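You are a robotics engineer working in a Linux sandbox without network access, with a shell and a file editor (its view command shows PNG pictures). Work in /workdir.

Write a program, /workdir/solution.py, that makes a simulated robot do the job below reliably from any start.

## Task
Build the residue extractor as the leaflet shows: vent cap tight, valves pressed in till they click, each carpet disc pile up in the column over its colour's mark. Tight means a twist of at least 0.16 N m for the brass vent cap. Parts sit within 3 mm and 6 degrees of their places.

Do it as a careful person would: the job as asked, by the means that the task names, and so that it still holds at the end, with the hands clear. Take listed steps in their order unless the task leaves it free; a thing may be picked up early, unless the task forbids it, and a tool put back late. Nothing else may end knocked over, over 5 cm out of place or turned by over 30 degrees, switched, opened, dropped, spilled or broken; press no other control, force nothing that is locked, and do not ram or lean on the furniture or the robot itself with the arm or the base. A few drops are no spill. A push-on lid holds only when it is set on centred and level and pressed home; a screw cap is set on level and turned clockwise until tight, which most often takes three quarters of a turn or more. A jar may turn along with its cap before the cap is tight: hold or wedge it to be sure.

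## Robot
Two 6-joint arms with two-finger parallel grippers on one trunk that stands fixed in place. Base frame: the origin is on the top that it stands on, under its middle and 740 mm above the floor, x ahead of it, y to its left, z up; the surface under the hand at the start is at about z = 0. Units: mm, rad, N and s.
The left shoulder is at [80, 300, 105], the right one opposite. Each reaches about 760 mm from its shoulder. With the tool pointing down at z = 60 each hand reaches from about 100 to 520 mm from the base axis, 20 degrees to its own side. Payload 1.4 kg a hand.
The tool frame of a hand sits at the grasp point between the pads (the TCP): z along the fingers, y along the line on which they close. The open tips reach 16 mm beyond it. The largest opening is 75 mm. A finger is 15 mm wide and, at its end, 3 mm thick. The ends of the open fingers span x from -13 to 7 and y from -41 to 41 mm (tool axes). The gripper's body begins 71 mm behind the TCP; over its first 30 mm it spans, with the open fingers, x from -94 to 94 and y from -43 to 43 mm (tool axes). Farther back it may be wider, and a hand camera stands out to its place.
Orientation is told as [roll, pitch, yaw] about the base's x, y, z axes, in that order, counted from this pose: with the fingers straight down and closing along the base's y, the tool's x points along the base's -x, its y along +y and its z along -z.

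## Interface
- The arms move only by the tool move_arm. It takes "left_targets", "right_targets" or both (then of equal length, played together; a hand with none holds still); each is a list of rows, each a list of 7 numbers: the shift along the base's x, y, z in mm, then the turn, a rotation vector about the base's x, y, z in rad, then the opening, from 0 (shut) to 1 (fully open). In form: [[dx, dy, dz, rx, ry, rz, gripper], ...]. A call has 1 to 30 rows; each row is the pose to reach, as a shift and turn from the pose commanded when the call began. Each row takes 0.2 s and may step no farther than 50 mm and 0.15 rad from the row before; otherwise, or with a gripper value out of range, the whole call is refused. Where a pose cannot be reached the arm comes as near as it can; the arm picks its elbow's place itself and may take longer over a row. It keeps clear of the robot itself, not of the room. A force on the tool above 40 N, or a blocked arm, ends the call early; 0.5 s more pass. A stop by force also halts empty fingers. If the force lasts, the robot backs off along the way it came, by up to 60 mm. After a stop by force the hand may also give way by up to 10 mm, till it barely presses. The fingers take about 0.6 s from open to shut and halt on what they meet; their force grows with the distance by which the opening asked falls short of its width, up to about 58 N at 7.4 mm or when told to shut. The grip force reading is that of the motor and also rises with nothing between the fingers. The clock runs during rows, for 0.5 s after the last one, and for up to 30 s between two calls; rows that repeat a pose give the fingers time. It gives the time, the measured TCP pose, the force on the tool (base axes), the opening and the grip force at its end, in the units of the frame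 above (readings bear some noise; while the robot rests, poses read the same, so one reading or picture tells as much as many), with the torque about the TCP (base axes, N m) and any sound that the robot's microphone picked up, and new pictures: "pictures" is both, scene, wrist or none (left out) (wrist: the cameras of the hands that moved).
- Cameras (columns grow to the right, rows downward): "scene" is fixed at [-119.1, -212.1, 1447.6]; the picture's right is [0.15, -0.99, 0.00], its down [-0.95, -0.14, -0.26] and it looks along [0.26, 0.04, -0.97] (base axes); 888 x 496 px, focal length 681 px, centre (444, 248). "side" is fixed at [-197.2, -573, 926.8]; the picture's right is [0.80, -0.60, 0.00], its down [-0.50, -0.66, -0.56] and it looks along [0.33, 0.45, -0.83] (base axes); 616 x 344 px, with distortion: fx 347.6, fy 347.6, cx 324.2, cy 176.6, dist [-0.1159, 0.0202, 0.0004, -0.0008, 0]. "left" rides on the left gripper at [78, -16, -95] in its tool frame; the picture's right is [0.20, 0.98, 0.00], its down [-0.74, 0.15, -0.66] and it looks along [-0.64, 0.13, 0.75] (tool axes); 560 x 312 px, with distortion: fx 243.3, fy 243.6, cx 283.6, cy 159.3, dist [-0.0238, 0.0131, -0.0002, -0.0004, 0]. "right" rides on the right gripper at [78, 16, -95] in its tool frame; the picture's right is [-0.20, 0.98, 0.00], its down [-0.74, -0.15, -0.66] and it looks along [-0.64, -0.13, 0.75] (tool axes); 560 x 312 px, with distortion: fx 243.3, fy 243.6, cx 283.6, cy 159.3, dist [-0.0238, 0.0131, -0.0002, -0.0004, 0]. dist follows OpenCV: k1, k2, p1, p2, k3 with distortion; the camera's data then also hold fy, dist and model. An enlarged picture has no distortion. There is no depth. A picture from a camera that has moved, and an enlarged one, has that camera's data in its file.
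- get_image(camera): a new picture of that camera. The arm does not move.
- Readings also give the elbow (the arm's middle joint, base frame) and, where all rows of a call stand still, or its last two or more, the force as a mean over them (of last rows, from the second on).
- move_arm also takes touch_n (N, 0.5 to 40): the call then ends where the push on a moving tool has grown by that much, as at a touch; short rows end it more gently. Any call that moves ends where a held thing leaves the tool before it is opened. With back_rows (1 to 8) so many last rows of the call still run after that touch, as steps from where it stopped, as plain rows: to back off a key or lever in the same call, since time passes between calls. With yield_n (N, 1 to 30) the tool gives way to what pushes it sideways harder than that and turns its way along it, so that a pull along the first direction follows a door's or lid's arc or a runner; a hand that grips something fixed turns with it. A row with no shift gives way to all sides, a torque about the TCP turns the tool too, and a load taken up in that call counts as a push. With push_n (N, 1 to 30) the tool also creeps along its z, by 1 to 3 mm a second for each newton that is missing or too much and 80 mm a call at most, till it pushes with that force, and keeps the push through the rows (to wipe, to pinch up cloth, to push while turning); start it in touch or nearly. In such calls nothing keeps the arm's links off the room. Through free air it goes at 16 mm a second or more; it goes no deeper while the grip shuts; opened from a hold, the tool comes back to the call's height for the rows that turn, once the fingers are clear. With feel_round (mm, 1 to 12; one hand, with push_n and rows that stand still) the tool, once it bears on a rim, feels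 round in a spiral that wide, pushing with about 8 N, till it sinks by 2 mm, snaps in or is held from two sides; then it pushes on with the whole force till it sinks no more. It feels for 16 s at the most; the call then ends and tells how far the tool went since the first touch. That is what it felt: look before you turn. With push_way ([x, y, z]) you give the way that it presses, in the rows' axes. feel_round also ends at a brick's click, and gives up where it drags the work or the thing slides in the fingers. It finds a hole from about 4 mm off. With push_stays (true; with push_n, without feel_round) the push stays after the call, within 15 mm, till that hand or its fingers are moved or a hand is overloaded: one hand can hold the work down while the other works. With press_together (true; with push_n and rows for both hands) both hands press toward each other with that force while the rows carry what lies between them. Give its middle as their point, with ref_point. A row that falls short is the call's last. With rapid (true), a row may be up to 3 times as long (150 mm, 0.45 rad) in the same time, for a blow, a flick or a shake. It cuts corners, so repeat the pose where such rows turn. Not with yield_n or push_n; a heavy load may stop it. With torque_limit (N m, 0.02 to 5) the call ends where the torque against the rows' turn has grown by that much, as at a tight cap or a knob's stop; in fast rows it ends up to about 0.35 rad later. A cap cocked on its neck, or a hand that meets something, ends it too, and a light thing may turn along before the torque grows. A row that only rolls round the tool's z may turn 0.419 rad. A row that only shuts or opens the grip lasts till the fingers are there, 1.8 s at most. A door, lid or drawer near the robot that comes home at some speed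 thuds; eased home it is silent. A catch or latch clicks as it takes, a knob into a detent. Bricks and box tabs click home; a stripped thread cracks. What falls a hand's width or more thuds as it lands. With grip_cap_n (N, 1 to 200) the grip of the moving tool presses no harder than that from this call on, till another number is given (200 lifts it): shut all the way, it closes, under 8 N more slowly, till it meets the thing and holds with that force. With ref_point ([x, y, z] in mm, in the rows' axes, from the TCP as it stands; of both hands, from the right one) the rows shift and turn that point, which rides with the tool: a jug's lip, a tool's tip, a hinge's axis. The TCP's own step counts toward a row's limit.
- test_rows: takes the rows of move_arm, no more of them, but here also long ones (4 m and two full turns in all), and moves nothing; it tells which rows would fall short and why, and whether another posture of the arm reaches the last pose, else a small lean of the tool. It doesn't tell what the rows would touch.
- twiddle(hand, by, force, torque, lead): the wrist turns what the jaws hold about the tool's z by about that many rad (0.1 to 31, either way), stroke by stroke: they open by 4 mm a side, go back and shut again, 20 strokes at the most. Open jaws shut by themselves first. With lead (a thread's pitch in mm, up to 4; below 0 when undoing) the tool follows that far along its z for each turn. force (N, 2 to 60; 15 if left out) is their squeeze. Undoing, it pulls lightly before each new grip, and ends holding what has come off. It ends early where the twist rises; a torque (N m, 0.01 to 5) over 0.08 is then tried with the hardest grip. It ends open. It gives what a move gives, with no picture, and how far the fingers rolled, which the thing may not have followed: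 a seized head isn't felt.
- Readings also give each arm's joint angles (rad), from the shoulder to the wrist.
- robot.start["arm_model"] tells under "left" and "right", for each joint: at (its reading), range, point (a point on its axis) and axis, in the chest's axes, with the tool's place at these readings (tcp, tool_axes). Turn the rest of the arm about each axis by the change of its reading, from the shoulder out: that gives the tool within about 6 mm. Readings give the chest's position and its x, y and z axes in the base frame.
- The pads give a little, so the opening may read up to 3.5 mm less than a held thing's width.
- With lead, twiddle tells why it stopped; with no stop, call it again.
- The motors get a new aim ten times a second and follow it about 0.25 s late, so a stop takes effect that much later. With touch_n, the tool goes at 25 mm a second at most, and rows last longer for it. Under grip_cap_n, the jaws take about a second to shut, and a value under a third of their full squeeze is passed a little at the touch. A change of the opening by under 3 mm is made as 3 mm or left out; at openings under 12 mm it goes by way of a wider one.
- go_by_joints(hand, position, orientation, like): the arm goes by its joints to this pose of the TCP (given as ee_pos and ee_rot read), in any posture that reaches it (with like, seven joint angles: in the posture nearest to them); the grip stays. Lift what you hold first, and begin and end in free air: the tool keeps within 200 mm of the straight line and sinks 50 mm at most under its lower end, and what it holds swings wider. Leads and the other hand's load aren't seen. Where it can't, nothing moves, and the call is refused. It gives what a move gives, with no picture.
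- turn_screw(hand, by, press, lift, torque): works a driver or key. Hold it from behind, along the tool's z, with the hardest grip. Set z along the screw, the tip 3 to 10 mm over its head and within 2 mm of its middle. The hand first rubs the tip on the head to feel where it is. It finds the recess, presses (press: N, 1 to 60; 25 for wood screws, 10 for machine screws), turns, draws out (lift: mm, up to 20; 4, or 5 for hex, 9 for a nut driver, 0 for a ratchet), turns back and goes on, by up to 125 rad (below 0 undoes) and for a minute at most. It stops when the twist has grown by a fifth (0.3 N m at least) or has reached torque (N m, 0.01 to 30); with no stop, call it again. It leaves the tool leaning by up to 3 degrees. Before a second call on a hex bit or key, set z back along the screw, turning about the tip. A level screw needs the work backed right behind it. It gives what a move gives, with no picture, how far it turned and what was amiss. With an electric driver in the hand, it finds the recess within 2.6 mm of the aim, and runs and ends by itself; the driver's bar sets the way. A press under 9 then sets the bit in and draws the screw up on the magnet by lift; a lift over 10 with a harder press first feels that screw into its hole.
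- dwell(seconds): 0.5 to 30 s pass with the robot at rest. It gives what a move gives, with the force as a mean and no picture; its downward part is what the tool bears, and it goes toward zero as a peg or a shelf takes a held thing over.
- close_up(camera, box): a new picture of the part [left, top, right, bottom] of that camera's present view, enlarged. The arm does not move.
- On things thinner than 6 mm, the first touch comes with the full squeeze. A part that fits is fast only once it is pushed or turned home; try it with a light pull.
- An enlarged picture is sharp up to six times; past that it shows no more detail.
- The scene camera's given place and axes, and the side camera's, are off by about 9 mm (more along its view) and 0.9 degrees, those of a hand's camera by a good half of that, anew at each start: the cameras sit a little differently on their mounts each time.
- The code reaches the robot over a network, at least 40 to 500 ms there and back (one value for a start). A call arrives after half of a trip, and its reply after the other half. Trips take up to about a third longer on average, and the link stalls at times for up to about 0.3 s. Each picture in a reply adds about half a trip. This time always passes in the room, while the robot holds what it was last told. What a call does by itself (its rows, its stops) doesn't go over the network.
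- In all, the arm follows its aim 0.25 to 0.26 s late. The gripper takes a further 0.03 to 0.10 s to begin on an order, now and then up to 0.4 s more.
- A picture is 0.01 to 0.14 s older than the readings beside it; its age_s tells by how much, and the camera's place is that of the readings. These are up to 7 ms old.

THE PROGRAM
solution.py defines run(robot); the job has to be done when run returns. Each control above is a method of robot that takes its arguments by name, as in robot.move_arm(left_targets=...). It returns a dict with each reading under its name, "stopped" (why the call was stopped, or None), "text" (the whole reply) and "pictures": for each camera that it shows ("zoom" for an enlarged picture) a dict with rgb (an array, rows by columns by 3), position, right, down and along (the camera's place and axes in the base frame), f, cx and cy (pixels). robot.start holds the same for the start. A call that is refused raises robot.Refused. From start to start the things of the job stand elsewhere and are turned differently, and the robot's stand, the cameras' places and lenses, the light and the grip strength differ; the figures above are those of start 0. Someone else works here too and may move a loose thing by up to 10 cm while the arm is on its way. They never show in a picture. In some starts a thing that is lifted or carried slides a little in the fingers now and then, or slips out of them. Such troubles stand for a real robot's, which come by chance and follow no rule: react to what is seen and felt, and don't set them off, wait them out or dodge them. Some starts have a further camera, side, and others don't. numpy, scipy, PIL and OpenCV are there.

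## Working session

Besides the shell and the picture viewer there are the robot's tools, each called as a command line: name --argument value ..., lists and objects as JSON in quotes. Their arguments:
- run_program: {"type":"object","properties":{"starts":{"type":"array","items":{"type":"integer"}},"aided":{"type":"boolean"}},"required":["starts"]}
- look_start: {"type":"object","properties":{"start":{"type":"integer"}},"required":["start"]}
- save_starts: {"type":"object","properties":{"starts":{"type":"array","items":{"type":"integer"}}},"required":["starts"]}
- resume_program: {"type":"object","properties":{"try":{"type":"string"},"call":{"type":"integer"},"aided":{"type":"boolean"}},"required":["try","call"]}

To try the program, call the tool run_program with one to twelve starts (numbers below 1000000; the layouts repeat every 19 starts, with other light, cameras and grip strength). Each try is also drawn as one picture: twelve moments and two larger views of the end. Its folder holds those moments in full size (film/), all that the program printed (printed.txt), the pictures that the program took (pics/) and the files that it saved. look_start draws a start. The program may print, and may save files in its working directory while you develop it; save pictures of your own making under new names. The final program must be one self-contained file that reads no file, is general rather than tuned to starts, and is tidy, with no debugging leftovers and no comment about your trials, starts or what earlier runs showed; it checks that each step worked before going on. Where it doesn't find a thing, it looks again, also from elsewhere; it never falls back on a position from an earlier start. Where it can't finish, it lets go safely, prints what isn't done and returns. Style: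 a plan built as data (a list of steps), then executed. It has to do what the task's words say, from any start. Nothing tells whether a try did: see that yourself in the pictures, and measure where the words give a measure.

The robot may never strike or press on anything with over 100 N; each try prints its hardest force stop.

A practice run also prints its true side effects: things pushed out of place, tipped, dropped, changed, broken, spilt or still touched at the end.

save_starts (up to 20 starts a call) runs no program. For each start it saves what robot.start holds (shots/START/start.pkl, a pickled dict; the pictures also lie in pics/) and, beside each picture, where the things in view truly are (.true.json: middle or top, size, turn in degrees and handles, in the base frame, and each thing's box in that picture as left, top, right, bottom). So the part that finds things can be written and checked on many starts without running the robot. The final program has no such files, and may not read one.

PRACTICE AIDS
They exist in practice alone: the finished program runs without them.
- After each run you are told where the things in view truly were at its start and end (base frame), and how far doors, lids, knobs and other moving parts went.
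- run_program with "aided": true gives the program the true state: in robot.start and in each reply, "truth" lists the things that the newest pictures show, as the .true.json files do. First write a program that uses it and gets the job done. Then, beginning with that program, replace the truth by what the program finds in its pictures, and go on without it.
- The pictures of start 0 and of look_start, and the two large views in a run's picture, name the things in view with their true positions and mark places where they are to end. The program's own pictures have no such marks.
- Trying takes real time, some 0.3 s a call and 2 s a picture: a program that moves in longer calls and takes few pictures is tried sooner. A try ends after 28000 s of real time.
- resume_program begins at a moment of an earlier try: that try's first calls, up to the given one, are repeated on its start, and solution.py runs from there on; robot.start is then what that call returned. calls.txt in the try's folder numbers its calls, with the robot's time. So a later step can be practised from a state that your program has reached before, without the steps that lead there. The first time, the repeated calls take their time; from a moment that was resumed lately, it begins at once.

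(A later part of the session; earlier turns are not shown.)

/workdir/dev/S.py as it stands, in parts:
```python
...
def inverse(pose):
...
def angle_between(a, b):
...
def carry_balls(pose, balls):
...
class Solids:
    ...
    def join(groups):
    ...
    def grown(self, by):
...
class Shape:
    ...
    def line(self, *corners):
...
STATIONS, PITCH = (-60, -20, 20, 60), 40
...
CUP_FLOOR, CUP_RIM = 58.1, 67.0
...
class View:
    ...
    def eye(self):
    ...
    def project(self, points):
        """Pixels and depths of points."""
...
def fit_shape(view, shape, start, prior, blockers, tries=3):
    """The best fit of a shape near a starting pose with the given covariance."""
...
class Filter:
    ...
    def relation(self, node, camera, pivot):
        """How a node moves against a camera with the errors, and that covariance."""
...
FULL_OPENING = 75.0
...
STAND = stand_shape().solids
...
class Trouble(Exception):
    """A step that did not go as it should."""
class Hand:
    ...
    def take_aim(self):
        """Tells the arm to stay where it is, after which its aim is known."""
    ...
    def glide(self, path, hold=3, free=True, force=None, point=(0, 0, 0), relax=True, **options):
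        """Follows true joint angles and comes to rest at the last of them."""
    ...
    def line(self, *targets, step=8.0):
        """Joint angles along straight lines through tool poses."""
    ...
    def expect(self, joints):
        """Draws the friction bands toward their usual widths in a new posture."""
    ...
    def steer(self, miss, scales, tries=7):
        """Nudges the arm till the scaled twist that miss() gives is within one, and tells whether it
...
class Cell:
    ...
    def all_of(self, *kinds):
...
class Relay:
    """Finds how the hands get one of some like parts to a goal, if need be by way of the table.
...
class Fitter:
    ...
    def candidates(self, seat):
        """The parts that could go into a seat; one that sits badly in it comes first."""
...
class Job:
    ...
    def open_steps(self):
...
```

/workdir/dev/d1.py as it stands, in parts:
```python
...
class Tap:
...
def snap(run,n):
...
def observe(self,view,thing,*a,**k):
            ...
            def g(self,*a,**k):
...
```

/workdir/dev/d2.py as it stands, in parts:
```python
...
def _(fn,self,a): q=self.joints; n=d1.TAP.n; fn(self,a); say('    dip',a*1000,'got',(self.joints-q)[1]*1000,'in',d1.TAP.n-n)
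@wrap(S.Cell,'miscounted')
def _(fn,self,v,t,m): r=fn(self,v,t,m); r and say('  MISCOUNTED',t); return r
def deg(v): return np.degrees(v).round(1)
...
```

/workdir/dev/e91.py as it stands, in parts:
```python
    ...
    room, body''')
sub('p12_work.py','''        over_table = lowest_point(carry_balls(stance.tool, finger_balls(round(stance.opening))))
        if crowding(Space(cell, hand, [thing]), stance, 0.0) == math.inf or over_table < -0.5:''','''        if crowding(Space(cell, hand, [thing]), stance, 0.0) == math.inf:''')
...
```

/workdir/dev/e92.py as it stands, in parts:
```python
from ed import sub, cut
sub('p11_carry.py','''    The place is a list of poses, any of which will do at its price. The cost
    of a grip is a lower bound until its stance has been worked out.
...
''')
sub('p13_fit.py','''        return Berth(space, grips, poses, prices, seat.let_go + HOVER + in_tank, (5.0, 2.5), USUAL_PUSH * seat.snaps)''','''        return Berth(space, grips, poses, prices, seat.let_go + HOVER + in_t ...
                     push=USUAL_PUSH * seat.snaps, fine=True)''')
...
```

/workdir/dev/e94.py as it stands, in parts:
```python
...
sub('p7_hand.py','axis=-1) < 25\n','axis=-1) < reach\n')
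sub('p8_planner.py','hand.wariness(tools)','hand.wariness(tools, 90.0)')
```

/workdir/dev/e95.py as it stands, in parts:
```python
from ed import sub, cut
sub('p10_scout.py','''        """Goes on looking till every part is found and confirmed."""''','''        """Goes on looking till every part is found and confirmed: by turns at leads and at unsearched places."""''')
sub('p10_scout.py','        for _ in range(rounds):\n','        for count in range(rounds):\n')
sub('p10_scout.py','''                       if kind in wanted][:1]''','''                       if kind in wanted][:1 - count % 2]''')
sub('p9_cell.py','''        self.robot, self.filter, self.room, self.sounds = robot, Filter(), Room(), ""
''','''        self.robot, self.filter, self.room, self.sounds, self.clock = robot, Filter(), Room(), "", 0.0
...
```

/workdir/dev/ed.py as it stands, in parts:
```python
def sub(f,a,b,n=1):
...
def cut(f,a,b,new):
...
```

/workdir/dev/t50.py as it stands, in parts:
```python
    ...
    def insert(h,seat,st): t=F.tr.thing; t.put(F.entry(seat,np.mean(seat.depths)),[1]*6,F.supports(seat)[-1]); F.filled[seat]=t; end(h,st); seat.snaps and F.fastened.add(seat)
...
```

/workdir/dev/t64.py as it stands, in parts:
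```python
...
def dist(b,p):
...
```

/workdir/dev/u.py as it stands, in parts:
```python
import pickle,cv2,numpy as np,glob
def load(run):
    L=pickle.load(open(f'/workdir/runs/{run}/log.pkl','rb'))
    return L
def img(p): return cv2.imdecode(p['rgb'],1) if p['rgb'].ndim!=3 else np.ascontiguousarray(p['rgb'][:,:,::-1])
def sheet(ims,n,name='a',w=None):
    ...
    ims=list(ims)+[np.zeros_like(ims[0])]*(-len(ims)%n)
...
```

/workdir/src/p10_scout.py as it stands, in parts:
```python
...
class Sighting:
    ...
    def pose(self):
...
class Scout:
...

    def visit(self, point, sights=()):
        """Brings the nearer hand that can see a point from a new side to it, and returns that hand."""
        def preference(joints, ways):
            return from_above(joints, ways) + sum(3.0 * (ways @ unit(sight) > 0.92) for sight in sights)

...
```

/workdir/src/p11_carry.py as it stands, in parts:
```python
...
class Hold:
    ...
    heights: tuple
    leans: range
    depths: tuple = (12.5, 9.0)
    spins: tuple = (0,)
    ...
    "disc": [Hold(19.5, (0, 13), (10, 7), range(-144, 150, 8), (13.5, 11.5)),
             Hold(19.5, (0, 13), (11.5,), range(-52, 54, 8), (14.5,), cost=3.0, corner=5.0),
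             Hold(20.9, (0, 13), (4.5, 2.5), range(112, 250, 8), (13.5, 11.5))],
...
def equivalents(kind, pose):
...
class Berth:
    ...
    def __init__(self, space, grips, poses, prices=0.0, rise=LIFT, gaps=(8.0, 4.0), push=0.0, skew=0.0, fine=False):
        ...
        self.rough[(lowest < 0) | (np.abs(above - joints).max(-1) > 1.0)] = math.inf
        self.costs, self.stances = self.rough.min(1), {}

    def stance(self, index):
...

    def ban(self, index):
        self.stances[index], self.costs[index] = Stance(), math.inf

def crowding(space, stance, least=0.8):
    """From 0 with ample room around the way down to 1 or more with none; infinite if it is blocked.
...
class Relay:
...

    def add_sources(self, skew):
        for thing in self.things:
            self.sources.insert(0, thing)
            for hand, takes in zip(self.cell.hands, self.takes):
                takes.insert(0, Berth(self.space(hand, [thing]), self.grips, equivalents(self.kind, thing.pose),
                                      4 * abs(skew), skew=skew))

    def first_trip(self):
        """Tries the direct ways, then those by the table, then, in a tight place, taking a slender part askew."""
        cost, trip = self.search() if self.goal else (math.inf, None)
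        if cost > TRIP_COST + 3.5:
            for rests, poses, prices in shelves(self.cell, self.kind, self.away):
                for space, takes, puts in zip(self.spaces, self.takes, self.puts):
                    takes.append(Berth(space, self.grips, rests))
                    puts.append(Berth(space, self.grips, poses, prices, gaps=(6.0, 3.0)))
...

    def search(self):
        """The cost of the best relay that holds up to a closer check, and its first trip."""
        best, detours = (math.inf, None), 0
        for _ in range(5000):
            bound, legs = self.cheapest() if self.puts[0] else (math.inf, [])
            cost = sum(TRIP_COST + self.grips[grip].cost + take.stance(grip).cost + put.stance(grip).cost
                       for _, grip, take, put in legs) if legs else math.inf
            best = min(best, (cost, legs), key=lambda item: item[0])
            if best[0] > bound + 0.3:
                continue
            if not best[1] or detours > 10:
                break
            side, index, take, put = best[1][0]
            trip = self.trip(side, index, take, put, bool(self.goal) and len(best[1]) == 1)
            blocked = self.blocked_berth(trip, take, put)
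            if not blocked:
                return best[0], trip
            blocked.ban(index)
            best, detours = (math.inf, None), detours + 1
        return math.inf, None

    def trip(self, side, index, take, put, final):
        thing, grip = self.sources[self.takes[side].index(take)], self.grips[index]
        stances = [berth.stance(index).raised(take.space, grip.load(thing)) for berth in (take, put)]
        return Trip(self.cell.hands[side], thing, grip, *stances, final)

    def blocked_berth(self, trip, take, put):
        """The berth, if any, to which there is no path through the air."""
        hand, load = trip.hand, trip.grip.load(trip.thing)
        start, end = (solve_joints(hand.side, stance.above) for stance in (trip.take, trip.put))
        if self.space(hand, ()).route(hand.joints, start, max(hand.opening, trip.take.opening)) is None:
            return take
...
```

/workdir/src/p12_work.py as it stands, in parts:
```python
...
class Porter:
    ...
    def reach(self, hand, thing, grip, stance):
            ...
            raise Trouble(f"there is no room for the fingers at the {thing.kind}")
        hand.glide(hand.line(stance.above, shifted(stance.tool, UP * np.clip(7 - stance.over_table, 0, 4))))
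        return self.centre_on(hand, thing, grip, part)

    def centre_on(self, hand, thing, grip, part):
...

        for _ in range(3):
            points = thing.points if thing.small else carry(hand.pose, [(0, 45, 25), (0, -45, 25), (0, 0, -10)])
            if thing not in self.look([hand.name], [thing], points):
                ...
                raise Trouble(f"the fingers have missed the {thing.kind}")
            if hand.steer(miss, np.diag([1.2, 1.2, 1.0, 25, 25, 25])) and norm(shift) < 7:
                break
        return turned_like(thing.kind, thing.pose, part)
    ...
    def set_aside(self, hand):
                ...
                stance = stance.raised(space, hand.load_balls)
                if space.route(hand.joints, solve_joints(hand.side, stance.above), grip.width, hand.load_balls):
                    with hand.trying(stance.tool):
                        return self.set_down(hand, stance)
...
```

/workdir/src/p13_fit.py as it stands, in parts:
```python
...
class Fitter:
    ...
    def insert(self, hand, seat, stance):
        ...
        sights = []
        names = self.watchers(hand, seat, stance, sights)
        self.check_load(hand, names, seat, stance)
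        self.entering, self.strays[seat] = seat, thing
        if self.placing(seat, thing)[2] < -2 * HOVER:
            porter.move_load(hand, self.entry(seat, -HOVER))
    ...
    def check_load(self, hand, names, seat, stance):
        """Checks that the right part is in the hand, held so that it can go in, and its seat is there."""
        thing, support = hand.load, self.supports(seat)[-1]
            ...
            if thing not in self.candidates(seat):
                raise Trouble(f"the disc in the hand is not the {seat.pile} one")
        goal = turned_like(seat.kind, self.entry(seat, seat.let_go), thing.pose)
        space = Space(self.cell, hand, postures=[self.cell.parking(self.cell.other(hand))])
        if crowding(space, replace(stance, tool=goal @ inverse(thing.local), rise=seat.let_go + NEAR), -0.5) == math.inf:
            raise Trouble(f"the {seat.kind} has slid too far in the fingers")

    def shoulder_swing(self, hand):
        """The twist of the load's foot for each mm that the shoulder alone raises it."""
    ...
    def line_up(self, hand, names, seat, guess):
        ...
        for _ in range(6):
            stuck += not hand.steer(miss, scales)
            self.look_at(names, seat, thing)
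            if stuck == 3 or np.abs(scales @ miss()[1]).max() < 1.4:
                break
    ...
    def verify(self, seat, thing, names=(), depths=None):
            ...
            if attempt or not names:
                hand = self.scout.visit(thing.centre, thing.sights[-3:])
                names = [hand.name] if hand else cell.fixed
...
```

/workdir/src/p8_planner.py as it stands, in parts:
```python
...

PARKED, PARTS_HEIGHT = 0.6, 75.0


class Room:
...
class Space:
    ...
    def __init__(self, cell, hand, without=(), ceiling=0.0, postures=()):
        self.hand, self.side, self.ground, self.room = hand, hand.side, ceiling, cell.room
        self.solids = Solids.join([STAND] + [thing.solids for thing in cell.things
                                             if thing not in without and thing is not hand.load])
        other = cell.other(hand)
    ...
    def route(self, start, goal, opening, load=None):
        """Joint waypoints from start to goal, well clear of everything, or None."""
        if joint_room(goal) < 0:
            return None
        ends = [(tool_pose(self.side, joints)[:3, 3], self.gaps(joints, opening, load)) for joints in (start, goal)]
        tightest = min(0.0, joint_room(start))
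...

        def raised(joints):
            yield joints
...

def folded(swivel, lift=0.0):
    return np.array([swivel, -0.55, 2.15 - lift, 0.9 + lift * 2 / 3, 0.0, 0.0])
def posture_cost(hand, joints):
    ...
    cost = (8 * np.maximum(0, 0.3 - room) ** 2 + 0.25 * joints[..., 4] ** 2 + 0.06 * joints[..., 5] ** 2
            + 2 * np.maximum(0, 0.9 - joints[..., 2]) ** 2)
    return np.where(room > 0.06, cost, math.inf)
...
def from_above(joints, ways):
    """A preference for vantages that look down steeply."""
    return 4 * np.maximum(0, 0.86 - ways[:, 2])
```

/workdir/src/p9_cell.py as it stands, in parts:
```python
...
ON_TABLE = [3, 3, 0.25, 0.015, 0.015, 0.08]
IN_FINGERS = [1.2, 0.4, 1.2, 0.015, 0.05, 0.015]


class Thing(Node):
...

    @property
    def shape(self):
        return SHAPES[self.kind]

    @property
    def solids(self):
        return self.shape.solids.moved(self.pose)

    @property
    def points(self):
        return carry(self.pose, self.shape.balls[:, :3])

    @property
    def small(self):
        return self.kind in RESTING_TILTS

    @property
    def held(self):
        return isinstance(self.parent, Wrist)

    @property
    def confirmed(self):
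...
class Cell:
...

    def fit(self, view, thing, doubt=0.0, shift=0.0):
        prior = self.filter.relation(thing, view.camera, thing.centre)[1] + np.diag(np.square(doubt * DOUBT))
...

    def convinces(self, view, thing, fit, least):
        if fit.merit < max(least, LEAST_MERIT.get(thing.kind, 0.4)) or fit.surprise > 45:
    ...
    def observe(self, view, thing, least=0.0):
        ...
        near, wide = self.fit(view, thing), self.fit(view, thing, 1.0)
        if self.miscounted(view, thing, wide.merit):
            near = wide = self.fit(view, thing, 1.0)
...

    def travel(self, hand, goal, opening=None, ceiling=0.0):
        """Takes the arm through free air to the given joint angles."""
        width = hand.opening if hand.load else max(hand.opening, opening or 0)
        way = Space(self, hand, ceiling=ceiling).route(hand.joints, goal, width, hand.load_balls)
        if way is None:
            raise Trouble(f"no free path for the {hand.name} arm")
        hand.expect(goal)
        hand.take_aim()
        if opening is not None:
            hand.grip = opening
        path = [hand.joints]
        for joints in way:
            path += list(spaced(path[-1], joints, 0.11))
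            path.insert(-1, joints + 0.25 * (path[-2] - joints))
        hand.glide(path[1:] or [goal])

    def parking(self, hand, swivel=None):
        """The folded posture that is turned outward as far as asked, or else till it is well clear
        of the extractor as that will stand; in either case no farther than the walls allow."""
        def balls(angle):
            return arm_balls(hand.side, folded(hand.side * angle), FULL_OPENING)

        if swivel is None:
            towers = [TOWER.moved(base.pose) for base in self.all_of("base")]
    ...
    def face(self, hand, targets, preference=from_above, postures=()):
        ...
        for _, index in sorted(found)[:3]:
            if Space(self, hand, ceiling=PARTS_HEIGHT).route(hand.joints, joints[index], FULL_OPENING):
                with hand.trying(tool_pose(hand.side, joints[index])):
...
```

```bash
cd /workdir/dev; grep -n "JOINT_LOW =\|JOINT_HIGH =\|JOINT_LOW,\|^LINKS\|def spaced" -A3 ../src/p1_geometry.py | head -40; sed -n 1,30p ../src/p1_geometry.py; cat > e1.py <<'E'
from ed import sub, cut
# ---- rivals
sub('p9_cell.py','''    @property
    def confirmed(self):''','''    @property
    def wobbly(self):
        """Whether it is a column that stands loose on its tip, and falls at the least touch."""
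        return self.kind == "column" and not self.parent and self.pose[2, 2] > 0.9

    @property
    def rivals(self):
        """Poses that are easily mistaken for its own: a loose lid or rack one station on,
        a disc that has swung round between the fingers, or one that is wedged aslant in its cup."""
        if self.kind in ("lid", "rack") and not isinstance(self.parent, Thing):
            return [self.pose @ frame((shift, 0, 0)) for shift in (-PITCH, PITCH)]
        if self.kind != "disc" or not self.parent:
            return []
        if self.held:
            return [nudged(self.pose, np.r_[0, 0, 0, self.parent.pose[:3, 1] * angle], carry(self.pose, UP * 10))
                    for angle in (-0.6, -0.4, -0.2, 0.2, 0.4, 0.6)]
        wedged = frame((2, 0, CUP_RIM - 4.6)) @ turn(1, -0.46)
        return [self.parent.pose @ turn(2, angle) @ wedged for angle in np.arange(8) * np.pi / 4]

    @property
    def confirmed(self):''')
cut('p9_cell.py','    def fit(self, view, thing, doubt=0.0, shift=0.0):','    def convinces(','''    def fit(self, view, thing, doubt=0.0, start=None):
        prior = self.filter.relation(thing, view.camera, thing.centre)[1] + np.diag(np.square(doubt * DOUBT))
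        return fit_shape(view, thing.shape, thing.pose if start is None else start, prior, self.blockers(view, [thing]))

    def mistaken(self, view, thing, merit):
        """Moves a thing to a rival pose if it fits clearly better there."""
        fits = [(self.fit(view, thing, 1.0, start), start) for start in thing.rivals] if merit < 0.62 else []
        fits = [(fit.merit, start) for fit, start in fits if fit.count >= 50 and fit.merit > max(merit + 0.1, 0.5)]
        if fits:
            sigmas = IN_FINGERS if thing.held else IN_CUP if thing.parent else ON_TABLE
            thing.put(max(fits, key=lambda item: item[0])[1], sigmas, thing.parent)
        return bool(fits)

''')
sub('p9_cell.py','if self.miscounted(view, thing, wide.merit):','if self.mistaken(view, thing, max(near.merit, wide.merit)):')
sub('p9_cell.py','''IN_FINGERS = [1.2, 0.4, 1.2, 0.015, 0.05, 0.015]
''','''IN_FINGERS = [1.2, 0.4, 1.2, 0.015, 0.05, 0.015]
IN_CUP = [0.7, 0.7, 1.0, 0.1, 0.1, 0.01]
''')
# ---- travel
cut('p9_cell.py','    def travel(self','    def parking(','''    def travel(self, hand, goal, opening=None, ceiling=0.0):
        """Takes the arm through free air to the given joint angles, the slower the less room there is."""
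        width, load = hand.opening if hand.load else max(hand.opening, opening or 0), hand.load_balls
        space = Space(self, hand, ceiling=ceiling)
        way, _ = space.route(hand.joints, goal, width, load)
        if way is None:
            raise Trouble(f"no free path for the {hand.name} arm")
        path = [hand.joints]
        for joints in way:
            steps, index = spaced(path[-1], joints, 0.0275), -1
            room = [space.gaps(step, width, load)[[0, 3, 4]].min() for step in steps]
            while index < len(steps) - 2:
                stride = int(np.clip((min(room[max(0, index - 3):index + 9]) + 3) / 6, 1, 4))
                index = min(index + stride, len(steps) - 2)
                path.append(steps[index])
            path.append(joints)
        hand.expect(goal)
        hand.take_aim()
        if opening is not None:
            hand.grip = opening
        hand.glide(path[1:] or [goal])

''')
sub('p9_cell.py','route(hand.joints, joints[index], FULL_OPENING):','route(hand.joints, joints[index], FULL_OPENING)[1] > 4:')
# ---- planner
sub('p8_planner.py','''Solids.join([STAND] + [thing.solids for thing in cell.things
''','''Solids.join([STAND] + [thing.solids.grown(3.0 * thing.wobbly) for thing in cell.things
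''')
sub('p8_planner.py','PARKED, PARTS_HEIGHT = 0.6, 75.0\n','PARKED, PARTS_HEIGHT = 0.6, 75.0\nTOLLS = {24: 0.0, 17: 0.2, 12: 0.8, 8: 2.2, 4: 4.5, 0: math.inf}\n')
sub('p8_planner.py','''        """Joint waypoints from start to goal, well clear of everything, or None."""
        if joint_room(goal) < 0:
            return None
''','''        """The joint waypoints of a roomy way from start to goal, or None, and the margin that it keeps."""
        if joint_room(goal) < 0:
            return None, 0
''')
cut('p8_planner.py','        def raised(joints):','def folded(','''        routes = []
        for up, down in itertools.product(list(self.exits(start)), list(self.exits(goal))):
            folds = [[folded(up[-1][0], lift), folded(down[-1][0], lift)] for lift in (0.0, 0.6)]
            routes += [up + between + down[::-1] for between in ([], *folds)]
        routes.sort(key=lambda way: norm(np.diff(way, axis=0) * [1, 1, 1, 0.6, 0.6, 0.4], axis=1).sum())
        for margin, way in itertools.product(list(TOLLS)[:-1], routes):
            legs = [(tuple(a), tuple(b)) for a, b in zip(way, way[1:]) if norm(b - a) > 1e-6]
            if all(is_clear(a, b, margin) for a, b in sorted(legs, key=lambda leg: math.dist(*leg))):
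                return [np.array(b) for _, b in legs], margin
        return None, 0

    def exits(self, joints):
        """The ways up from a posture: none, by the shoulder, by folding the arm, or with the tool going straight."""
        yield [joints]
        for lift in (0.12, 0.25, 0.45, 0.7):
            drawn_in = joints + lift * np.array([0, -1.2, 0.5, 0.2, 0, 0])
            yield [joints, joints - np.eye(6)[1] * lift]
            yield [joints, np.clip(drawn_in, JOINT_LOW + 0.1, JOINT_HIGH - 0.1)]
        ladder, tool = [joints], tool_pose(self.side, joints)
        for rise in (55, 110, 165):
            ladder = ladder + [solve_joints(self.side, shifted(tool, UP * rise))]
            if self.hand.room(ladder[-1]) < 0.1 or np.abs(ladder[-1] - ladder[-2]).max() > 0.6:
                break
            yield ladder


''')
sub('p8_planner.py','''            + 2 * np.maximum(0, 0.9 - joints[..., 2]) ** 2)''','''            + 2 * np.maximum(0, 0.9 - joints[..., 2]) ** 2 + 60 * np.maximum(0, 0.6 - joints[..., 2]) ** 2)''')
# ---- relay
sub('p11_carry.py','''        self.costs, self.stances = self.rough.min(1), {}
''','''        self.costs, self.stances, self.tolls = self.rough.min(1), {}, np.zeros(self.rough.shape)
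''')
cut('p11_carry.py','    def ban(self, index):','def crowding(','''    def charge(self, tool, toll):
        """Lays a toll for a narrow way on the tool poses that are much like one; tells by how much its own rose."""
        unlike = norm(self.tools[..., :3, :3] - tool[:3, :3], axis=(-2, -1))
        raised = np.where((unlike < 0.35) & (self.tolls < toll), toll - np.minimum(self.tolls, 99), 0.0)
        self.rough, self.tolls = self.rough + raised, self.tolls + raised
        for index in np.flatnonzero(raised.any(1)):
            self.stances.pop(index, None)
            self.costs[index] = self.rough[index].min()
        return raised[unlike < 1e-6].max()


''')
cut('p11_carry.py','    def add_sources(self, skew):','    def first_trip(','''    def add_sources(self, skew):
        for thing in self.things:
            price = math.inf if self.is_overhung(thing) else 4 * abs(skew)
            self.sources.insert(0, thing)
            for hand, takes in zip(self.cell.hands, self.takes):
                takes.insert(0, Berth(self.space(hand, [thing]), self.grips, equivalents(self.kind, thing.pose),
                                      price, skew=skew))

    def is_overhung(self, thing):
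        """Whether a part would brush against a standing column on its way up."""
        balls = np.vstack([carry_balls(shifted(thing.pose, UP * rise), thing.shape.balls) for rise in range(0, 61, 15)])
        return not thing.wobbly and any(other.solids.clearance(balls) < 5 for other in self.cell.things if other.wobbly)

''')
cut('p11_carry.py','    def search(self):',None,'''    def search(self):
        """The cost of the best relay, with the tolls for narrow ways through the air, and its first trip."""
        best, checked, detours = (math.inf, None), (math.inf, None), 0
        for _ in range(5000):
            bound, legs = self.cheapest() if self.puts[0] else (math.inf, [])
            cost = sum(TRIP_COST + self.grips[grip].cost + take.stance(grip).cost + put.stance(grip).cost
                       for _, grip, take, put in legs) if legs else math.inf
            best = min(best, (cost, legs), key=lambda item: item[0])
            if min(best[0], checked[0]) > bound + 0.3:
                continue
            if best[0] >= checked[0] or detours > 12:
                break
            side, index, take, put = best[1][0]
            trip = self.trip(side, index, take, put, bool(self.goal) and len(best[1]) == 1)
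            checked = min(checked, (best[0] + self.levy(trip, take, put), trip), key=lambda item: item[0])
            best, detours = (math.inf, None), detours + 1
        return checked

    def trip(self, side, index, take, put, final):
        thing, grip = self.sources[self.takes[side].index(take)], self.grips[index]
        stances = [berth.stance(index).raised(take.space, grip.load(thing)) for berth in (take, put)]
        return Trip(self.cell.hands[side], thing, grip, *stances, final)

    def levy(self, trip, take, put):
        """Charges the berths of a trip for the ways to them, and tells what that adds to its cost."""
        hand, load = trip.hand, trip.grip.load(trip.thing)
        start, end = (solve_joints(hand.side, stance.above) for stance in (trip.take, trip.put))
        there = TOLLS[self.space(hand, ()).route(hand.joints, start, max(hand.opening, trip.take.opening))[1]]
        on = TOLLS[take.space.route(start, end, trip.grip.width, load)[1]] if there < math.inf else 0.0
        return take.charge(trip.take.tool, there) + put.charge(trip.put.tool, on if on > there else 0.0)
''')
sub('p11_carry.py','''             Hold(19.5, (0, 13), (11.5,), range(-52''','''             Hold(19.5, (0, 13), (10,), (-52, -44, 44, 52), (13.5,), cost=0.3),
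             Hold(19.5, (0, 13), (11.5,), range(-52''')
sub('p11_carry.py','    leans: range\n','    leans: object\n')
sub('p12_work.py','grip.width, hand.load_balls):\n                    with hand.trying','grip.width, hand.load_balls)[1]:\n                    with hand.trying')
# ---- reaching
sub('p12_work.py','''        hand.glide(hand.line(stance.above, shifted(stance.tool, UP * np.clip(7 - stance.over_table, 0, 4))))
''','''        short = 8.0 if thing.parent and thing.kind == "disc" else np.clip(7 - stance.over_table, 0, 4)
        hand.glide(hand.line(stance.above, shifted(stance.tool, UP * short)))
''')
sub('p12_work.py','''        for _ in range(3):
            points = thing''','''        scales = np.diag([1.2, 1.2, 1.0, 25, 25, 25])
        for _ in range(3):
            points = thing''')
sub('p12_work.py','''            if hand.steer(miss, np.diag([1.2, 1.2, 1.0, 25, 25, 25])) and norm(shift) < 7:
                break''','''            hand.steer(miss, scales)
            if np.abs(scales @ miss()[1]).max() < (1.3 if thing.kind == "disc" else 3) and norm(shift) < 7:
                break''')
# ---- verifying from the side
sub('p10_scout.py','''    def visit(self, point, sights=()):''','''    def visit(self, point, sights=(), liking=from_above):''')
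sub('p10_scout.py','return from_above(joints, ways) + sum(3.0 *','return liking(joints, ways) + sum(3.0 *')
sub('p8_planner.py','''    return 4 * np.maximum(0, 0.86 - ways[:, 2])
''','''    return 4 * np.maximum(0, 0.86 - ways[:, 2])


def from_aside(joints, ways):
    """A preference for low vantages, from which heights show well."""
    return 8 * np.maximum(0, ways[:, 2] - 0.45)
''')
sub('p13_fit.py','''hand = self.scout.visit(thing.centre, thing.sights[-3:])''','''hand = self.scout.visit(thing.centre, thing.sights[-3:], from_aside if seat.pile else from_above)''')
sub('p13_fit.py','''                raise Trouble(f"the disc in the hand is not the {seat.pile} one")
        goal =''','''                raise Trouble(f"the disc in the hand is not the {seat.pile} one")
        self.check_grip(hand, seat, stance)

    def check_grip(self, hand, seat, stance):
        """Checks that there is room for the hand as it now holds its load."""
        thing = hand.load
        goal =''')
sub('p13_fit.py','''            names = self.watchers(hand, seat, stance, sights)
            self.look_at(names, seat, thing)
''','''            names = self.watchers(hand, seat, stance, sights)
            self.look_at(names, seat, thing)
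            self.check_grip(hand, seat, stance)
''')
sub('p13_fit.py','''"""Checks that the right part is in the hand, held so that it can go in, and its seat is there."""''','''"""Checks that the right part is in the hand, and that its seat is there."""''')
E
python e1.py && python build.py; sed -i "s/@wrap(S.Cell,'miscounted')/@wrap(S.Cell,'mistaken')/; s/MISCOUNTED/MISTAKEN/" d2.py; cat t50.py; grep -ln "\.route(" *.py
```

```text
101:def spaced(start, end, step):
102-    """Evenly spaced points after start, up to and including end."""
103-    start, end = np.asarray(start, float), np.asarray(end, float)
104-    count = max(1, math.ceil(np.max(np.abs(end - start) / step)))
--
113:LINKS = ((20, 0, 0), (0, 0, 264), (-60, 0, 245), (0, 0, 74), (0, 0, 0), (44, 0, 166.3))
114:JOINT_LOW = np.array([-2.583, -1.535, 0.035, -1.535, -1.535, -2.059])
115:JOINT_HIGH = np.array([2.583, 2.059, 3.054, 1.535, 1.535, 2.059])
116-
117-
118-def arm_root(side):
--
173:        free = np.minimum(joints - JOINT_LOW, JOINT_HIGH - joints) > 0.005
174-        now = tool_pose(side, joints)
175-        slopes = joint_twists(side, joints, now[:3, 3]) * weights[:, None] * free
176-        miss = twist_between(now, pose, now[:3, 3]) * weights
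--
183:    room = np.minimum(joints - JOINT_LOW, JOINT_HIGH - joints).min(axis=-1)
184-    return np.nan_to_num(room, nan=-1.0)
"""Builds the residue extractor with two soft-jointed arms.

Every part has a wire-and-solid model. Fitting those models to the edges in
the pictures feeds one Kalman filter, which holds the poses of the parts, of
the cameras and the errors of the joint readings. The job is a list of steps;
for each of them a grasp and a path are searched in that picture of the table,
and the hand camera steers the last millimetres and checks the outcome.
Lengths are in mm, angles in rad, poses are 4 x 4 matrices in the base frame.
"""
import itertools
import math
import re
from contextlib import contextmanager, suppress
from copy import copy
from dataclasses import dataclass, replace
from functools import cached_property, lru_cache, partial
from types import SimpleNamespace

import cv2
import numpy as np
from scipy.linalg import eigh
from scipy.spatial import ConvexHull
from scipy.spatial.transform import Rotation

norm = np.linalg.norm
UP = np.array([0.0, 0.0, 1.0])


# ---------------------------------------------------------------- geometry

from d1 import *
import d1,sys
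from multiprocessing import Pool
NT=[0]
def permits(h,path,op):
    NT[0]+=1; return 0 if min(Space(h.cell,h,postures=[h.cell.parking(h.cell.other(h))]).gaps(q,op)[2] for q in path)>float(os.environ.get('GAP',5)) else math.inf
S.Hand.objection=permits
S.Cell.park=lambda c,h,s=None: setq(h,c.parking(h,s))
def load(d):
    lay=int(d.split('start')[1])%19
    if os.path.exists(d+'/scout.pkl'):
        s=pickle.load(open(d+'/scout.pkl','rb')); c=s.cell; s.unsettled=False
        T=truth_of(lay); c.things=[t for t in c.things if t.kind not in('rack','lid','vial','column','disc')]
        for tt in T:
            k,p=truthpose(tt)
            if k=='valve': continue
            if k in RESTING_TILTS and tt['tilt']>60: p=shifted(resting(k,min(RESTING_TILTS[k],key=lambda x:abs(x-tt['tilt'])),np.radians(tt['yaw'])),np.array(tt['centre'])*[1,1,0])
            t=Thing(c.filter,k,p,[1]*3+[.01]*3); c.things.append(t)
            if k=='disc': t.pile=np.array(TINTS[tt['name'].split()[0]])
        return s
    s=pickle.load(open(sorted(glob.glob(d+'/cp/*.pkl'))[0],'rb')).scout
    for t in s.cell.all_of('cap'): t.put(shifted(resting('cap',0),t.centre*[1,1,0]),t.sigmas)
    return s
def setq(h,q): h.wrist.joints=h.wrist.reading_for(q); h.wrist.correct(np.zeros(30))
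def dry(s,name):
    for h in s.cell.hands: h.mishaps=[]
    s.cell.room.widen([t.centre for t in s.cell.things if t.small],35)
    c=s.cell; F=Fitter(s); out=[]; NT[0]=0; t0=time.process_time(); n=0
    def pick(tr):
        setq(c.other(tr.hand),c.parking(c.other(tr.hand))); F.tr=tr
        out.append(f'{tr.thing.kind[:3]}{tr.hand.name[0].upper()}{"" if tr.final else "~"}{math.degrees(tr.grip.lean):.0f}:{tr.take.cost:.1f}+{tr.put.cost:.1f}')
    def end(h,st): setq(h,solve_joints(h.side,st.above))
    def set_down(h,st): F.tr.thing.put(st.part,[1]*6); F.tr.thing.put(*settled(F.tr.thing)); end(h,st)
    def insert(h,seat,st): t=F.tr.thing; t.put(F.entry(seat,np.mean(seat.depths)),[1]*6,F.supports(seat)[-1]); F.filled[seat]=t; end(h,st); seat.snaps and F.fastened.add(seat)
    def reach(h,t,g,st): out.append(f'[{h.name[0].upper()}{math.degrees(g.lean):.0f}:{st.cost:.1f}]'); end(h,st); raise StopIteration
    F.porter.pick=pick; F.porter.set_down=set_down; F.insert=insert; F.porter.reach=reach; s.complete=lambda:0
    bs=F.best_stroke
    def best(cap): r=bs(cap); out.append(f'stroke{len(r[2])}'); return r
    F.best_stroke=best; bad=0
    for st in make_plan(PILES):
        for i in range(7):
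            if st.is_done(F): break
            try: st.skill(F,st.seat); n+=1
            except StopIteration:
                F.fastened.add(st.seat); t=F.filled[st.seat]; t.put(F.entry(st.seat,11),[1]*6,t.parent)
            except Trouble as e:
                out.append(f'\n   !!{st.title}: {e} {[fmt(t) for t in F.candidates(st.seat)]}\n'); bad=1
                if st.skill is Fitter.install:
                    t=(F.candidates(st.seat) or [Thing(c.filter,st.seat.kind,np.eye(4),[1]*6)])[0]; t.put(F.entry(st.seat,np.mean(st.seat.depths)),[1]*6,F.supports(st.seat)[-1]); F.filled[st.seat]=t
                else: F.fastened.add(st.seat)
        else: out.append('\n !!LOOP\n')
    return f'{name} trips {n} tests {NT[0]} cpu {time.process_time()-t0:.0f} '+' '.join(out)
def job(d):
    try: return dry(load(d),d.split('/')[-1]+f' L{int(d.split("start")[1])%19}')
    except Exception: return d+traceback.format_exc()[-700:]
if __name__=='__main__':
    for r in Pool(2).imap(job,[d for a in sys.argv[1:] for d in sorted(glob.glob(f'/workdir/runs/{a}*'))]): print(r,flush=True)
S.py
e1.py
t137.py
t141.py
```

```bash
cd /workdir/dev; ls -d ../runs/032_* | tr '\n' ' '; (time GAP=-3 python t50.py 033_start 032_start287 032_start290 032_start291 032_start293 032_start295 032_start299 032_start301) 2>&1 | cut -c1-560
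```

```text
../runs/032_start286 ../runs/032_start287 ../runs/032_start288 ../runs/032_start289 ../runs/032_start290 ../runs/032_start291 ../runs/032_start293 ../runs/032_start295 ../runs/032_start296 ../runs/032_start299 ../runs/032_start301 ../runs/032_start302 033_start304 L0 trips 21 tests 90 cpu 18 capR32:0.1+0.3 stroke26 [R0:0.0] racR16:0.0+0.0 viaR16:0.0+0.1 viaR16:0.0+0.2 viaR24:0.2+0.1 viaR16:0.0+0.1 lidR8:0.1+0.1 valL56:0.4+0.9 valL80:0.9+2.3 valL~128:0.1+0.1 valR56:0.2+1.0 colR~64:0.0+0.0 valR64:0.6+1.8 colR32:0.0+0.0 colL40:0.0+0.1 colL40:0.0+0.1 colR48:0.2+0.3 disR24:0.0+1.9 disR24:0.0+1.9 disR24:0.0+1.9 disR24:0.0+1.9
033_start305 L1 trips 24 tests 905 cpu 46 capL~16:0.0+0.0 capR8:0.0+0.0 stroke26 [R0:0.0] racR32:0.1+0.3 viaL16:0.0+0.1 viaR16:0.0+0.2 viaR24:0.0+0.2 viaR0:0.6+0.6 lidR16:0.1+0.0 valR64:0.7+1.2 valR~96:0.2+0.4 valR56:0.1+0.9 valL~88:0.0+0.6 valR56:0.1+0.9 colR~64:0.0+0.0 valL~112:1.9+0.5 valL56:0.7+1.0 colL32:0.0+0.0 colL40:0.0+0.1 colL40:0.0+0.1 colR72:0.0+0.5 disR24:0.0+2.0 disR24:0.0+1.9 disR32:1.1+2.8 disR24:0.0+1.9
033_start307 L3 trips 22 tests 351 cpu 32 capL48:0.5+0.9 stroke26 [R0:0.0] racR16:0.0+0.0 viaR16:0.0+0.1 viaR16:0.0+0.2 viaR24:0.0+0.2 viaL32:0.0+0.3 lidR8:0.1+0.1 valR56:0.5+2.4 valL88:0.6+2.6 valL~96:0.0+0.1 valL56:0.1+1.1 valR~80:0.8+0.2 valR56:0.1+1.0 colL32:0.0+0.0 colR32:0.0+0.1 colR48:0.0+0.2 colR40:0.2+0.2 disR~136:0.2+1.7 disL48:0.1+3.2 disR24:0.1+1.9 disR24:0.0+1.9 disR24:0.2+1.9
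033_start308 L4 trips 21 tests 267 cpu 32 capR24:0.0+0.0 stroke26 [R0:0.0] racR16:0.0+0.0 viaR16:0.0+0.1 viaR8:0.0+0.6 viaR16:0.0+0.7 viaR16:2.2+0.6 lidR0:0.1+0.3 valR48:0.1+1.9 valR72:0.1+2.2 valR64:0.3+2.9 valR~88:0.0+0.1 valR56:0.2+1.2 colR40:0.0+0.0 colR40:0.0+0.7 colR64:0.0+1.4 colR80:0.3+2.4 disR24:0.0+2.0 disR~24:0.2+0.0 disR24:0.1+2.0 disR24:0.0+2.0 disR40:0.5+2.3
033_start311 L7 trips 21 tests 279 cpu 26 capR24:0.0+0.0 stroke26 [R0:0.0] racL24:0.0+0.1 viaL16:0.0+0.1 viaL24:0.0+0.2 viaR16:0.0+0.3 viaR16:0.0+0.1 lidL40:0.0+0.1 valL56:0.4+0.9 valL48:0.2+1.9 valL64:0.3+2.7 valL~104:0.2+0.1 valL56:0.2+1.1 colL32:0.0+0.0 colL48:0.0+0.2 colL32:0.2+0.1 colL~24:0.4+0.9 colR72:0.1+0.4 disR32:0.0+2.1 disR24:0.0+2.0 disR32:1.2+2.7 disR24:0.1+1.9
033_start313 L9 trips 20 tests 141 cpu 17 capR8:0.0+0.0 stroke26 [R0:0.0] racR16:0.0+0.1 viaR16:0.0+0.1 viaR16:0.0+0.2 viaR24:0.0+0.2 viaR16:0.0+0.1 lidR8:0.1+0.1 valL56:0.1+0.9 valL64:0.3+1.6 valL80:0.3+2.5 valR~96:0.7+0.2 valR56:0.2+1.0 colR32:0.0+0.0 colL32:0.0+0.1 colL40:0.0+0.0 colR40:0.0+0.2 disR24:0.2+1.9 disR24:0.4+1.9 disR24:0.1+1.9 disR24:0.0+1.9
033_start315 L11 trips 23 tests 434 cpu 66 capR24:1.6+0.2 stroke26 [R0:0.0] racR16:0.0+0.0 viaR16:0.0+0.1 viaR8:0.0+0.6 viaR8:0.0+0.5 viaR48:0.5+0.9 lidR0:0.1+0.3 valR72:0.3+2.2 valR~96:0.0+0.1 valR56:0.1+1.2 valR~88:0.6+0.1 valR56:0.1+1.3 valL~104:2.0+0.0 valR56:0.3+1.2 colR32:0.0+0.0 colR40:0.0+0.7 colR48:0.1+0.9 colR48:0.1+1.2 disR24:0.4+2.0 disR24:0.1+2.0 disR24:0.9+2.0 disR~8:0.0+0.0 disR24:0.0+1.9
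033_start316 L12 trips 21 tests 292 cpu 34 capL40:0.0+0.6 stroke26 [R0:0.0] racR24:0.1+0.1 viaL16:0.0+0.1 viaR16:0.0+0.2 viaR24:0.0+0.2 viaR16:0.0+0.1 lidR16:0.1+0.0 valL72:0.0+1.8 valR72:0.6+1.9 valL80:0.3+2.5 valR~96:2.1+0.1 valR56:0.2+1.0 colR32:0.0+0.0 colL32:0.1+0.1 colL40:0.0+0.1 colL~72:2.5+0.0 colR72:0.0+0.5 disR24:0.1+2.0 disR24:0.0+1.9 disR24:0.0+1.9 disL40:0.0+2.3
033_start317 L13 trips 20 tests 238 cpu 19 capL40:0.0+0.6 stroke26 [R0:0.0] racR24:0.1+0.1 viaL24:0.1+0.2 viaL24:0.0+0.1 viaR32:0.2+0.2 viaR8:0.0+0.3 lidR16:0.1+0.0 valR48:0.2+1.9 valL80:0.1+2.3 valL72:0.0+3.3 valR~112:0.8+0.2 valR56:0.2+1.0 colL32:0.0+0.0 colR32:0.0+0.0 colL40:0.0+0.1 colL40:0.0+0.3 disR32:0.0+2.6 disR24:0.8+1.9 disR24:0.0+1.9 disR24:0.0+1.9
033_start319 L15 trips 20 tests 152 cpu 26 capR16:0.0+0.0 stroke26 [R0:0.0] racR16:0.0+0.1 viaR16:0.0+0.1 viaR16:0.0+0.2 viaR24:0.0+0.2 viaR16:0.2+0.1 lidR8:0.1+0.1 valL72:0.1+1.8 valL48:0.2+2.1 valL80:0.2+2.3 valR~96:0.2+0.1 valR56:0.2+1.0 colR32:0.0+0.0 colR32:0.0+0.1 colR40:0.0+0.1 colR64:0.0+0.4 disR40:0.2+2.4 disR24:1.2+1.9 disR24:0.0+1.9 disR24:0.2+1.9
033_start321 L17 trips 21 tests 35 cpu 24 capR24:0.0+0.0 stroke18 [R24:0.0] racR24:0.0+0.0 viaR16:0.0+0.1 viaR24:0.0+0.2 viaR24:0.2+0.4 viaR~64:1.6+0.7 viaR24:0.0+0.2 lidR40:0.0+0.0 valL72:0.1+1.8 valR72:0.6+1.7 valR80:0.3+2.1 valR~96:1.0+0.1 valR56:0.1+1.0 colR32:0.0+0.0 colR48:0.0+0.8 colR32:0.0+0.2 colR72:0.1+2.3 disR40:0.1+2.3 disR24:0.0+1.9 disR24:0.1+2.0 disR52:2.3+0.3
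033_start322 L18 trips 22 tests 212 cpu 24 capR8:0.1+0.0 stroke26 [R0:0.0] racR16:0.0+0.0 viaR16:0.0+0.1 viaL24:0.0+0.2 viaR24:0.0+0.2 viaR16:0.0+0.1 lidR8:0.1+0.1 valL72:0.1+1.8 valL40:1.6+1.5 valL~104:0.0+0.1 valL56:0.1+1.1 valR~104:0.1+0.0 valR56:0.5+1.0 colR32:0.0+0.0 colL40:0.0+0.1 colL48:0.0+0.2 colL~88:0.0+0.1 colR56:0.1+0.5 disR24:0.0+1.9 disR24:0.1+1.9 disR24:0.5+1.9 disR24:0.0+1.9
032_start287 L2 trips 22 tests 498 cpu 43 capR24:0.2+0.0 stroke26 [R0:0.0] racR16:0.0+0.0 viaR16:0.0+0.1 viaR8:0.0+0.8 viaR8:0.0+0.5 viaR8:0.6+0.6 lidR0:0.0+0.2 valR48:1.2+1.7 valR~104:0.0+0.1 valR56:0.1+1.2 valR~88:0.0+0.2 valR56:0.1+1.3 valR~96:0.2+0.2 valR56:0.1+1.2 colR32:0.0+0.0 colR40:0.0+0.7 colR48:0.0+0.9 colR48:0.2+1.1 disR24:0.0+2.0 disR24:0.5+2.8 disR24:0.0+2.0 disR24:0.0+1.9
032_start290 L5 trips 20 tests 138 cpu 24 capR16:0.3+0.2 stroke26 [R0:0.0] racL24:0.0+0.1 viaL16:0.0+0.1 viaL24:0.0+0.2 viaR16:0.0+0.3 viaR16:0.0+0.2 lidR16:0.1+0.0 valL56:0.2+0.9 valL48:0.1+1.9 valL72:0.2+1.9 valL~112:0.0+0.2 valR56:0.2+0.9 colL32:0.0+0.0 colL40:0.0+0.1 colL32:0.0+0.1 colR40:0.1+0.1 disL24:0.0+1.9 disR24:0.1+2.0 disR24:0.0+1.9 disR32:0.6+2.3
032_start291 L6 trips 20 tests 237 cpu 38 capL40:0.0+0.6 stroke26 [R0:0.0] racR24:0.1+0.1 viaR24:0.0+0.2 viaR16:0.0+0.2 viaR16:0.0+0.3 viaR16:0.0+0.1 lidR16:0.1+0.0 valR64:0.2+1.4 valL48:0.0+2.1 valL88:0.1+2.6 valL88:0.0+2.6 colL32:0.0+0.0 colR32:0.0+0.0 colR40:0.0+0.1 colL40:0.2+0.2 disR24:1.8+2.0 disR24:0.0+1.9 disR~8:0.1+0.0 disR24:0.0+1.9 disR24:0.1+1.9
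032_start293 L8 trips 21 tests 293 cpu 35 capR8:0.0+0.0 stroke26 [R0:0.0] racR16:0.0+0.0 viaL24:0.0+0.1 viaR16:0.0+0.2 viaR24:0.0+0.2 viaR16:0.0+0.1 lidR8:0.1+0.1 valR88:0.1+2.7 valL88:0.5+2.6 valL88:1.1+2.6 valR~104:1.8+0.1 valR56:0.1+1.0 colL32:0.0+0.0 colL32:0.0+0.1 colL40:0.0+0.0 colR40:0.2+0.2 disR24:0.0+1.9 disR32:0.4+2.7 disR~12:1.1+0.0 disR24:0.0+1.9 disR32:0.1+2.1
032_start295 L10 trips 26 tests 435 cpu 63 capR32:0.0+0.3 stroke26 [R0:0.0] racR16:0.0+0.0 viaR16:0.0+0.1 viaR16:0.0+0.3 viaR16:0.0+0.4 viaL~96:0.1+0.6 viaL~56:0.1+0.2 viaR16:0.0+0.1 lidR8:0.1+0.1 valL72:0.0+1.8 valL~88:0.0+0.1 valL56:0.1+1.1 valR~96:0.2+0.1 valR56:0.2+1.1 valL~88:2.1+0.0 valR56:0.3+1.2 colL40:0.0+0.0 colR40:0.0+0.2 colR40:0.0+0.3 colR40:0.0+0.6 disR~136:1.7+1.7 disR80:0.9+3.8 disR24:0.0+1.9 disR~24:1.7+0.1 disR24:0.0+1.9 disR24:0.0+2.0
032_start299 L14 trips 21 tests 419 cpu 31 capR24:0.0+0.0 stroke26 [R0:0.0] racR24:0.0+0.0 viaR16:0.0+0.1 viaR8:0.0+0.7 viaR16:0.0+0.8 viaR32:0.0+0.3 lidR0:0.1+0.3 valL64:0.9+1.2 valR72:0.1+2.2 valR~96:1.8+0.0 valR56:0.2+1.3 valL~88:1.5+0.0 valR56:0.2+1.2 colR32:0.0+0.0 colR40:0.0+0.7 colR48:0.0+0.9 colR48:0.1+1.1 disR24:0.0+2.0 disR24:0.3+2.0 disR24:0.0+2.0 disR24:0.0+2.0
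032_start301 L16 trips 22 tests 246 cpu 45 capR8:0.7+0.2 stroke26 [R0:0.0] racR16:0.0+0.0 viaR16:0.0+0.1 viaR8:0.0+0.4 viaR16:0.0+0.5 viaR32:0.0+0.3 lidR8:0.1+0.2 valL56:0.6+0.8 valR48:0.1+2.2 valL88:0.3+2.6 valR~88:0.1+0.1 valR56:0.4+1.2 colR32:0.0+0.0 colR40:0.0+0.2 colR48:0.0+0.4 colR40:0.1+0.6 disR~16:0.8+0.0 disR24:0.0+1.9 disR24:0.0+2.0 disR~32:1.6+0.3 disR24:0.0+2.0 disR24:0.0+2.0

real	5m31.972s
user	10m44.254s
sys	0m0.541s
```

```bash
cd /workdir/dev; cat > t150.py <<'E'
from t50 import *
j=pickle.load(open('../runs/033_start321/cp/1461.pkl','rb')); c=j.cell; F=j.fitter
for h in c.hands: h.mishaps=[]
st=j.open_steps()[0]; t=F.candidates(st.seat)[0]; h=c.hands[1]
R=Relay(c,[t],partial(F.berth_at,st.seat)); b=R.takes[1][0]
for i in np.argsort(b.costs)[:14]:
    s=b.stance(i); g=R.grips[i]
    if s.cost<math.inf: print(round(math.degrees(g.lean)),g.point,round(g.cost,2),'take',round(s.cost,2),solve_joints(h.side,s.tool),solve_joints(h.side,s.above)[2].round(2),s.opening,Space(c,h,[t]).gaps(solve_joints(h.side,s.tool),s.opening,floor=False),'put',R.puts[1][0].stance(i).cost)
tr=R.first_trip(); print(tr.grip.point,tr.grip.lean,tr.take.cost,tr.take.rise)
# 319
import glob
for f in sorted(glob.glob('../runs/033_start319/cp/*.pkl')):
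    j=pickle.load(open(f,'rb')); st=j.open_steps()[0]
    if st.seat.kind=='disc': break
c=j.cell; F=j.fitter; print(f,st.title)
tr=Relay(c,F.candidates(st.seat),partial(F.berth_at,st.seat)).first_trip(); h=tr.hand
print(h.name,tr.thing.centre,math.degrees(tr.grip.lean),tr.take.cost,tr.final)
sp=Space(c,h,postures=[c.parking(c.other(h))]); way,m=sp.route(h.joints,solve_joints(h.side,tr.take.above),40); print(m,np.array(way))
p=[h.joints]
for q in way: p+=list(spaced(p[-1],q,.05))
print([round(sp.gaps(q,40,limit=60)[0]) for q in p])
E
GAP=-3 python t150.py; cat > t151.py <<'E'
from d1 import *
import sys
for a in sys.argv[1:]:
    if 'start' in a: run=a; continue
    c,v=snap(run,int(a)); ds=[t for t in c.all_of('disc') if t.parent]
    t=next((t for t in ds if t.held),None) or min(ds,key=lambda t:norm(v.project(t.centre)[0]-v.size/2))
    col=min(c.all_of('column'),key=lambda k:norm(k.centre-t.centre)); c.observe(v,col); z=t.pose[:3,2]; r=c.observe(v,t)
    print(run,a,v.name,'held' if t.held else 'cup',round(r,2),'turned',round(math.degrees(angle_between(z,t.pose[:3,2]))),carry(inverse(col.pose),t.pose[:3,3]))
E
python t151.py 033_start313 1374 1375 1397 1401 1432 033_start311 1628 1629 1635 1694 030_start273 1341 1342 033_start317 1543 1549 1619 033_start316 1566 | grep -v " fit \|NOFIT"
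```

```text
52 (0.0, 0, 11.5) 3.88 take 2.29 [-0.02  1.09  0.73  0.46  0.17  0.15] 0.58 35.5 [ 1.53 16.69 25.   25.   25.  ] put 0.3361924367013227
(0.0, 0, 11.5) 0.9075712110370514 2.2899642917200924 30.0
../runs/033_start319/cp/1407.pkl put the blue disc into its column
right [ 372.03 -233.96    6.01] 40.0 0.28380679662755975 True
24 [[ 0.05 -0.55  1.55  1.3   0.    0.  ]
 [-0.05 -0.55  1.55  1.3   0.    0.  ]
 [-0.05  0.17  1.76  1.25 -0.7  -1.64]
 [-0.05  0.22  1.93  1.04 -0.7  -1.64]]
[40, 42, 43, 44, 46, 48, 50, 53, 56, 58, 60, 60, 60, 60, 60, 60, 60, 60, 60, 60, 60, 60, 60, 60, 60, 60, 60, 60, 60, 60, 60, 60, 60, 60, 60, 60, 47, 45, 44, 43, 41, 39, 39, 36, 34, 34, 32, 30, 30, 25, 28, 23, 24, 21, 17, 19, 18, 21, 20, 12, 20, 20, 18]
033_start313 1374 right held 0.62 turned 36 [-2.39  5.01 81.5 ]
033_start313 1375 left held 0.65 turned 26 [-3.39  4.55 82.8 ]
033_start313 1397 left held 0.72 turned 22 [-3.75  3.76 62.59]
033_start313 1401 left cup 0.78 turned 24 [-1.32  1.45 62.31]
033_start313 1432 left cup 0.71 turned 23 [-1.36  1.43 62.17]
033_start311 1628 right held 0.71 turned 23 [-2.25 -1.11 79.99]
033_start311 1629 left held 0.0 turned 0 [ 1.45 -0.03 80.89]
033_start311 1635 left held 0.0 turned 0 [ 0.6  -0.69 69.2 ]
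033_start311 1694 left cup 0.0 turned 0 [ 0.   0.  57.8]
030_start273 1341 right held 0.46 turned 38 [-0.97  3.6  91.12]
030_start273 1342 left held 0.58 turned 34 [-3.25  4.91 91.23]
033_start317 1543 left held 0.68 turned 2 [ 4.11  0.75 81.98]
033_start317 1549 left held 0.0 turned 0 [ 0.74  0.   69.06]
033_start317 1619 left cup 0.0 turned 0 [-0.  -0.  57.8]
033_start316 1566 left held 0.0 turned 0 [-0.94  0.57 63.49]
```

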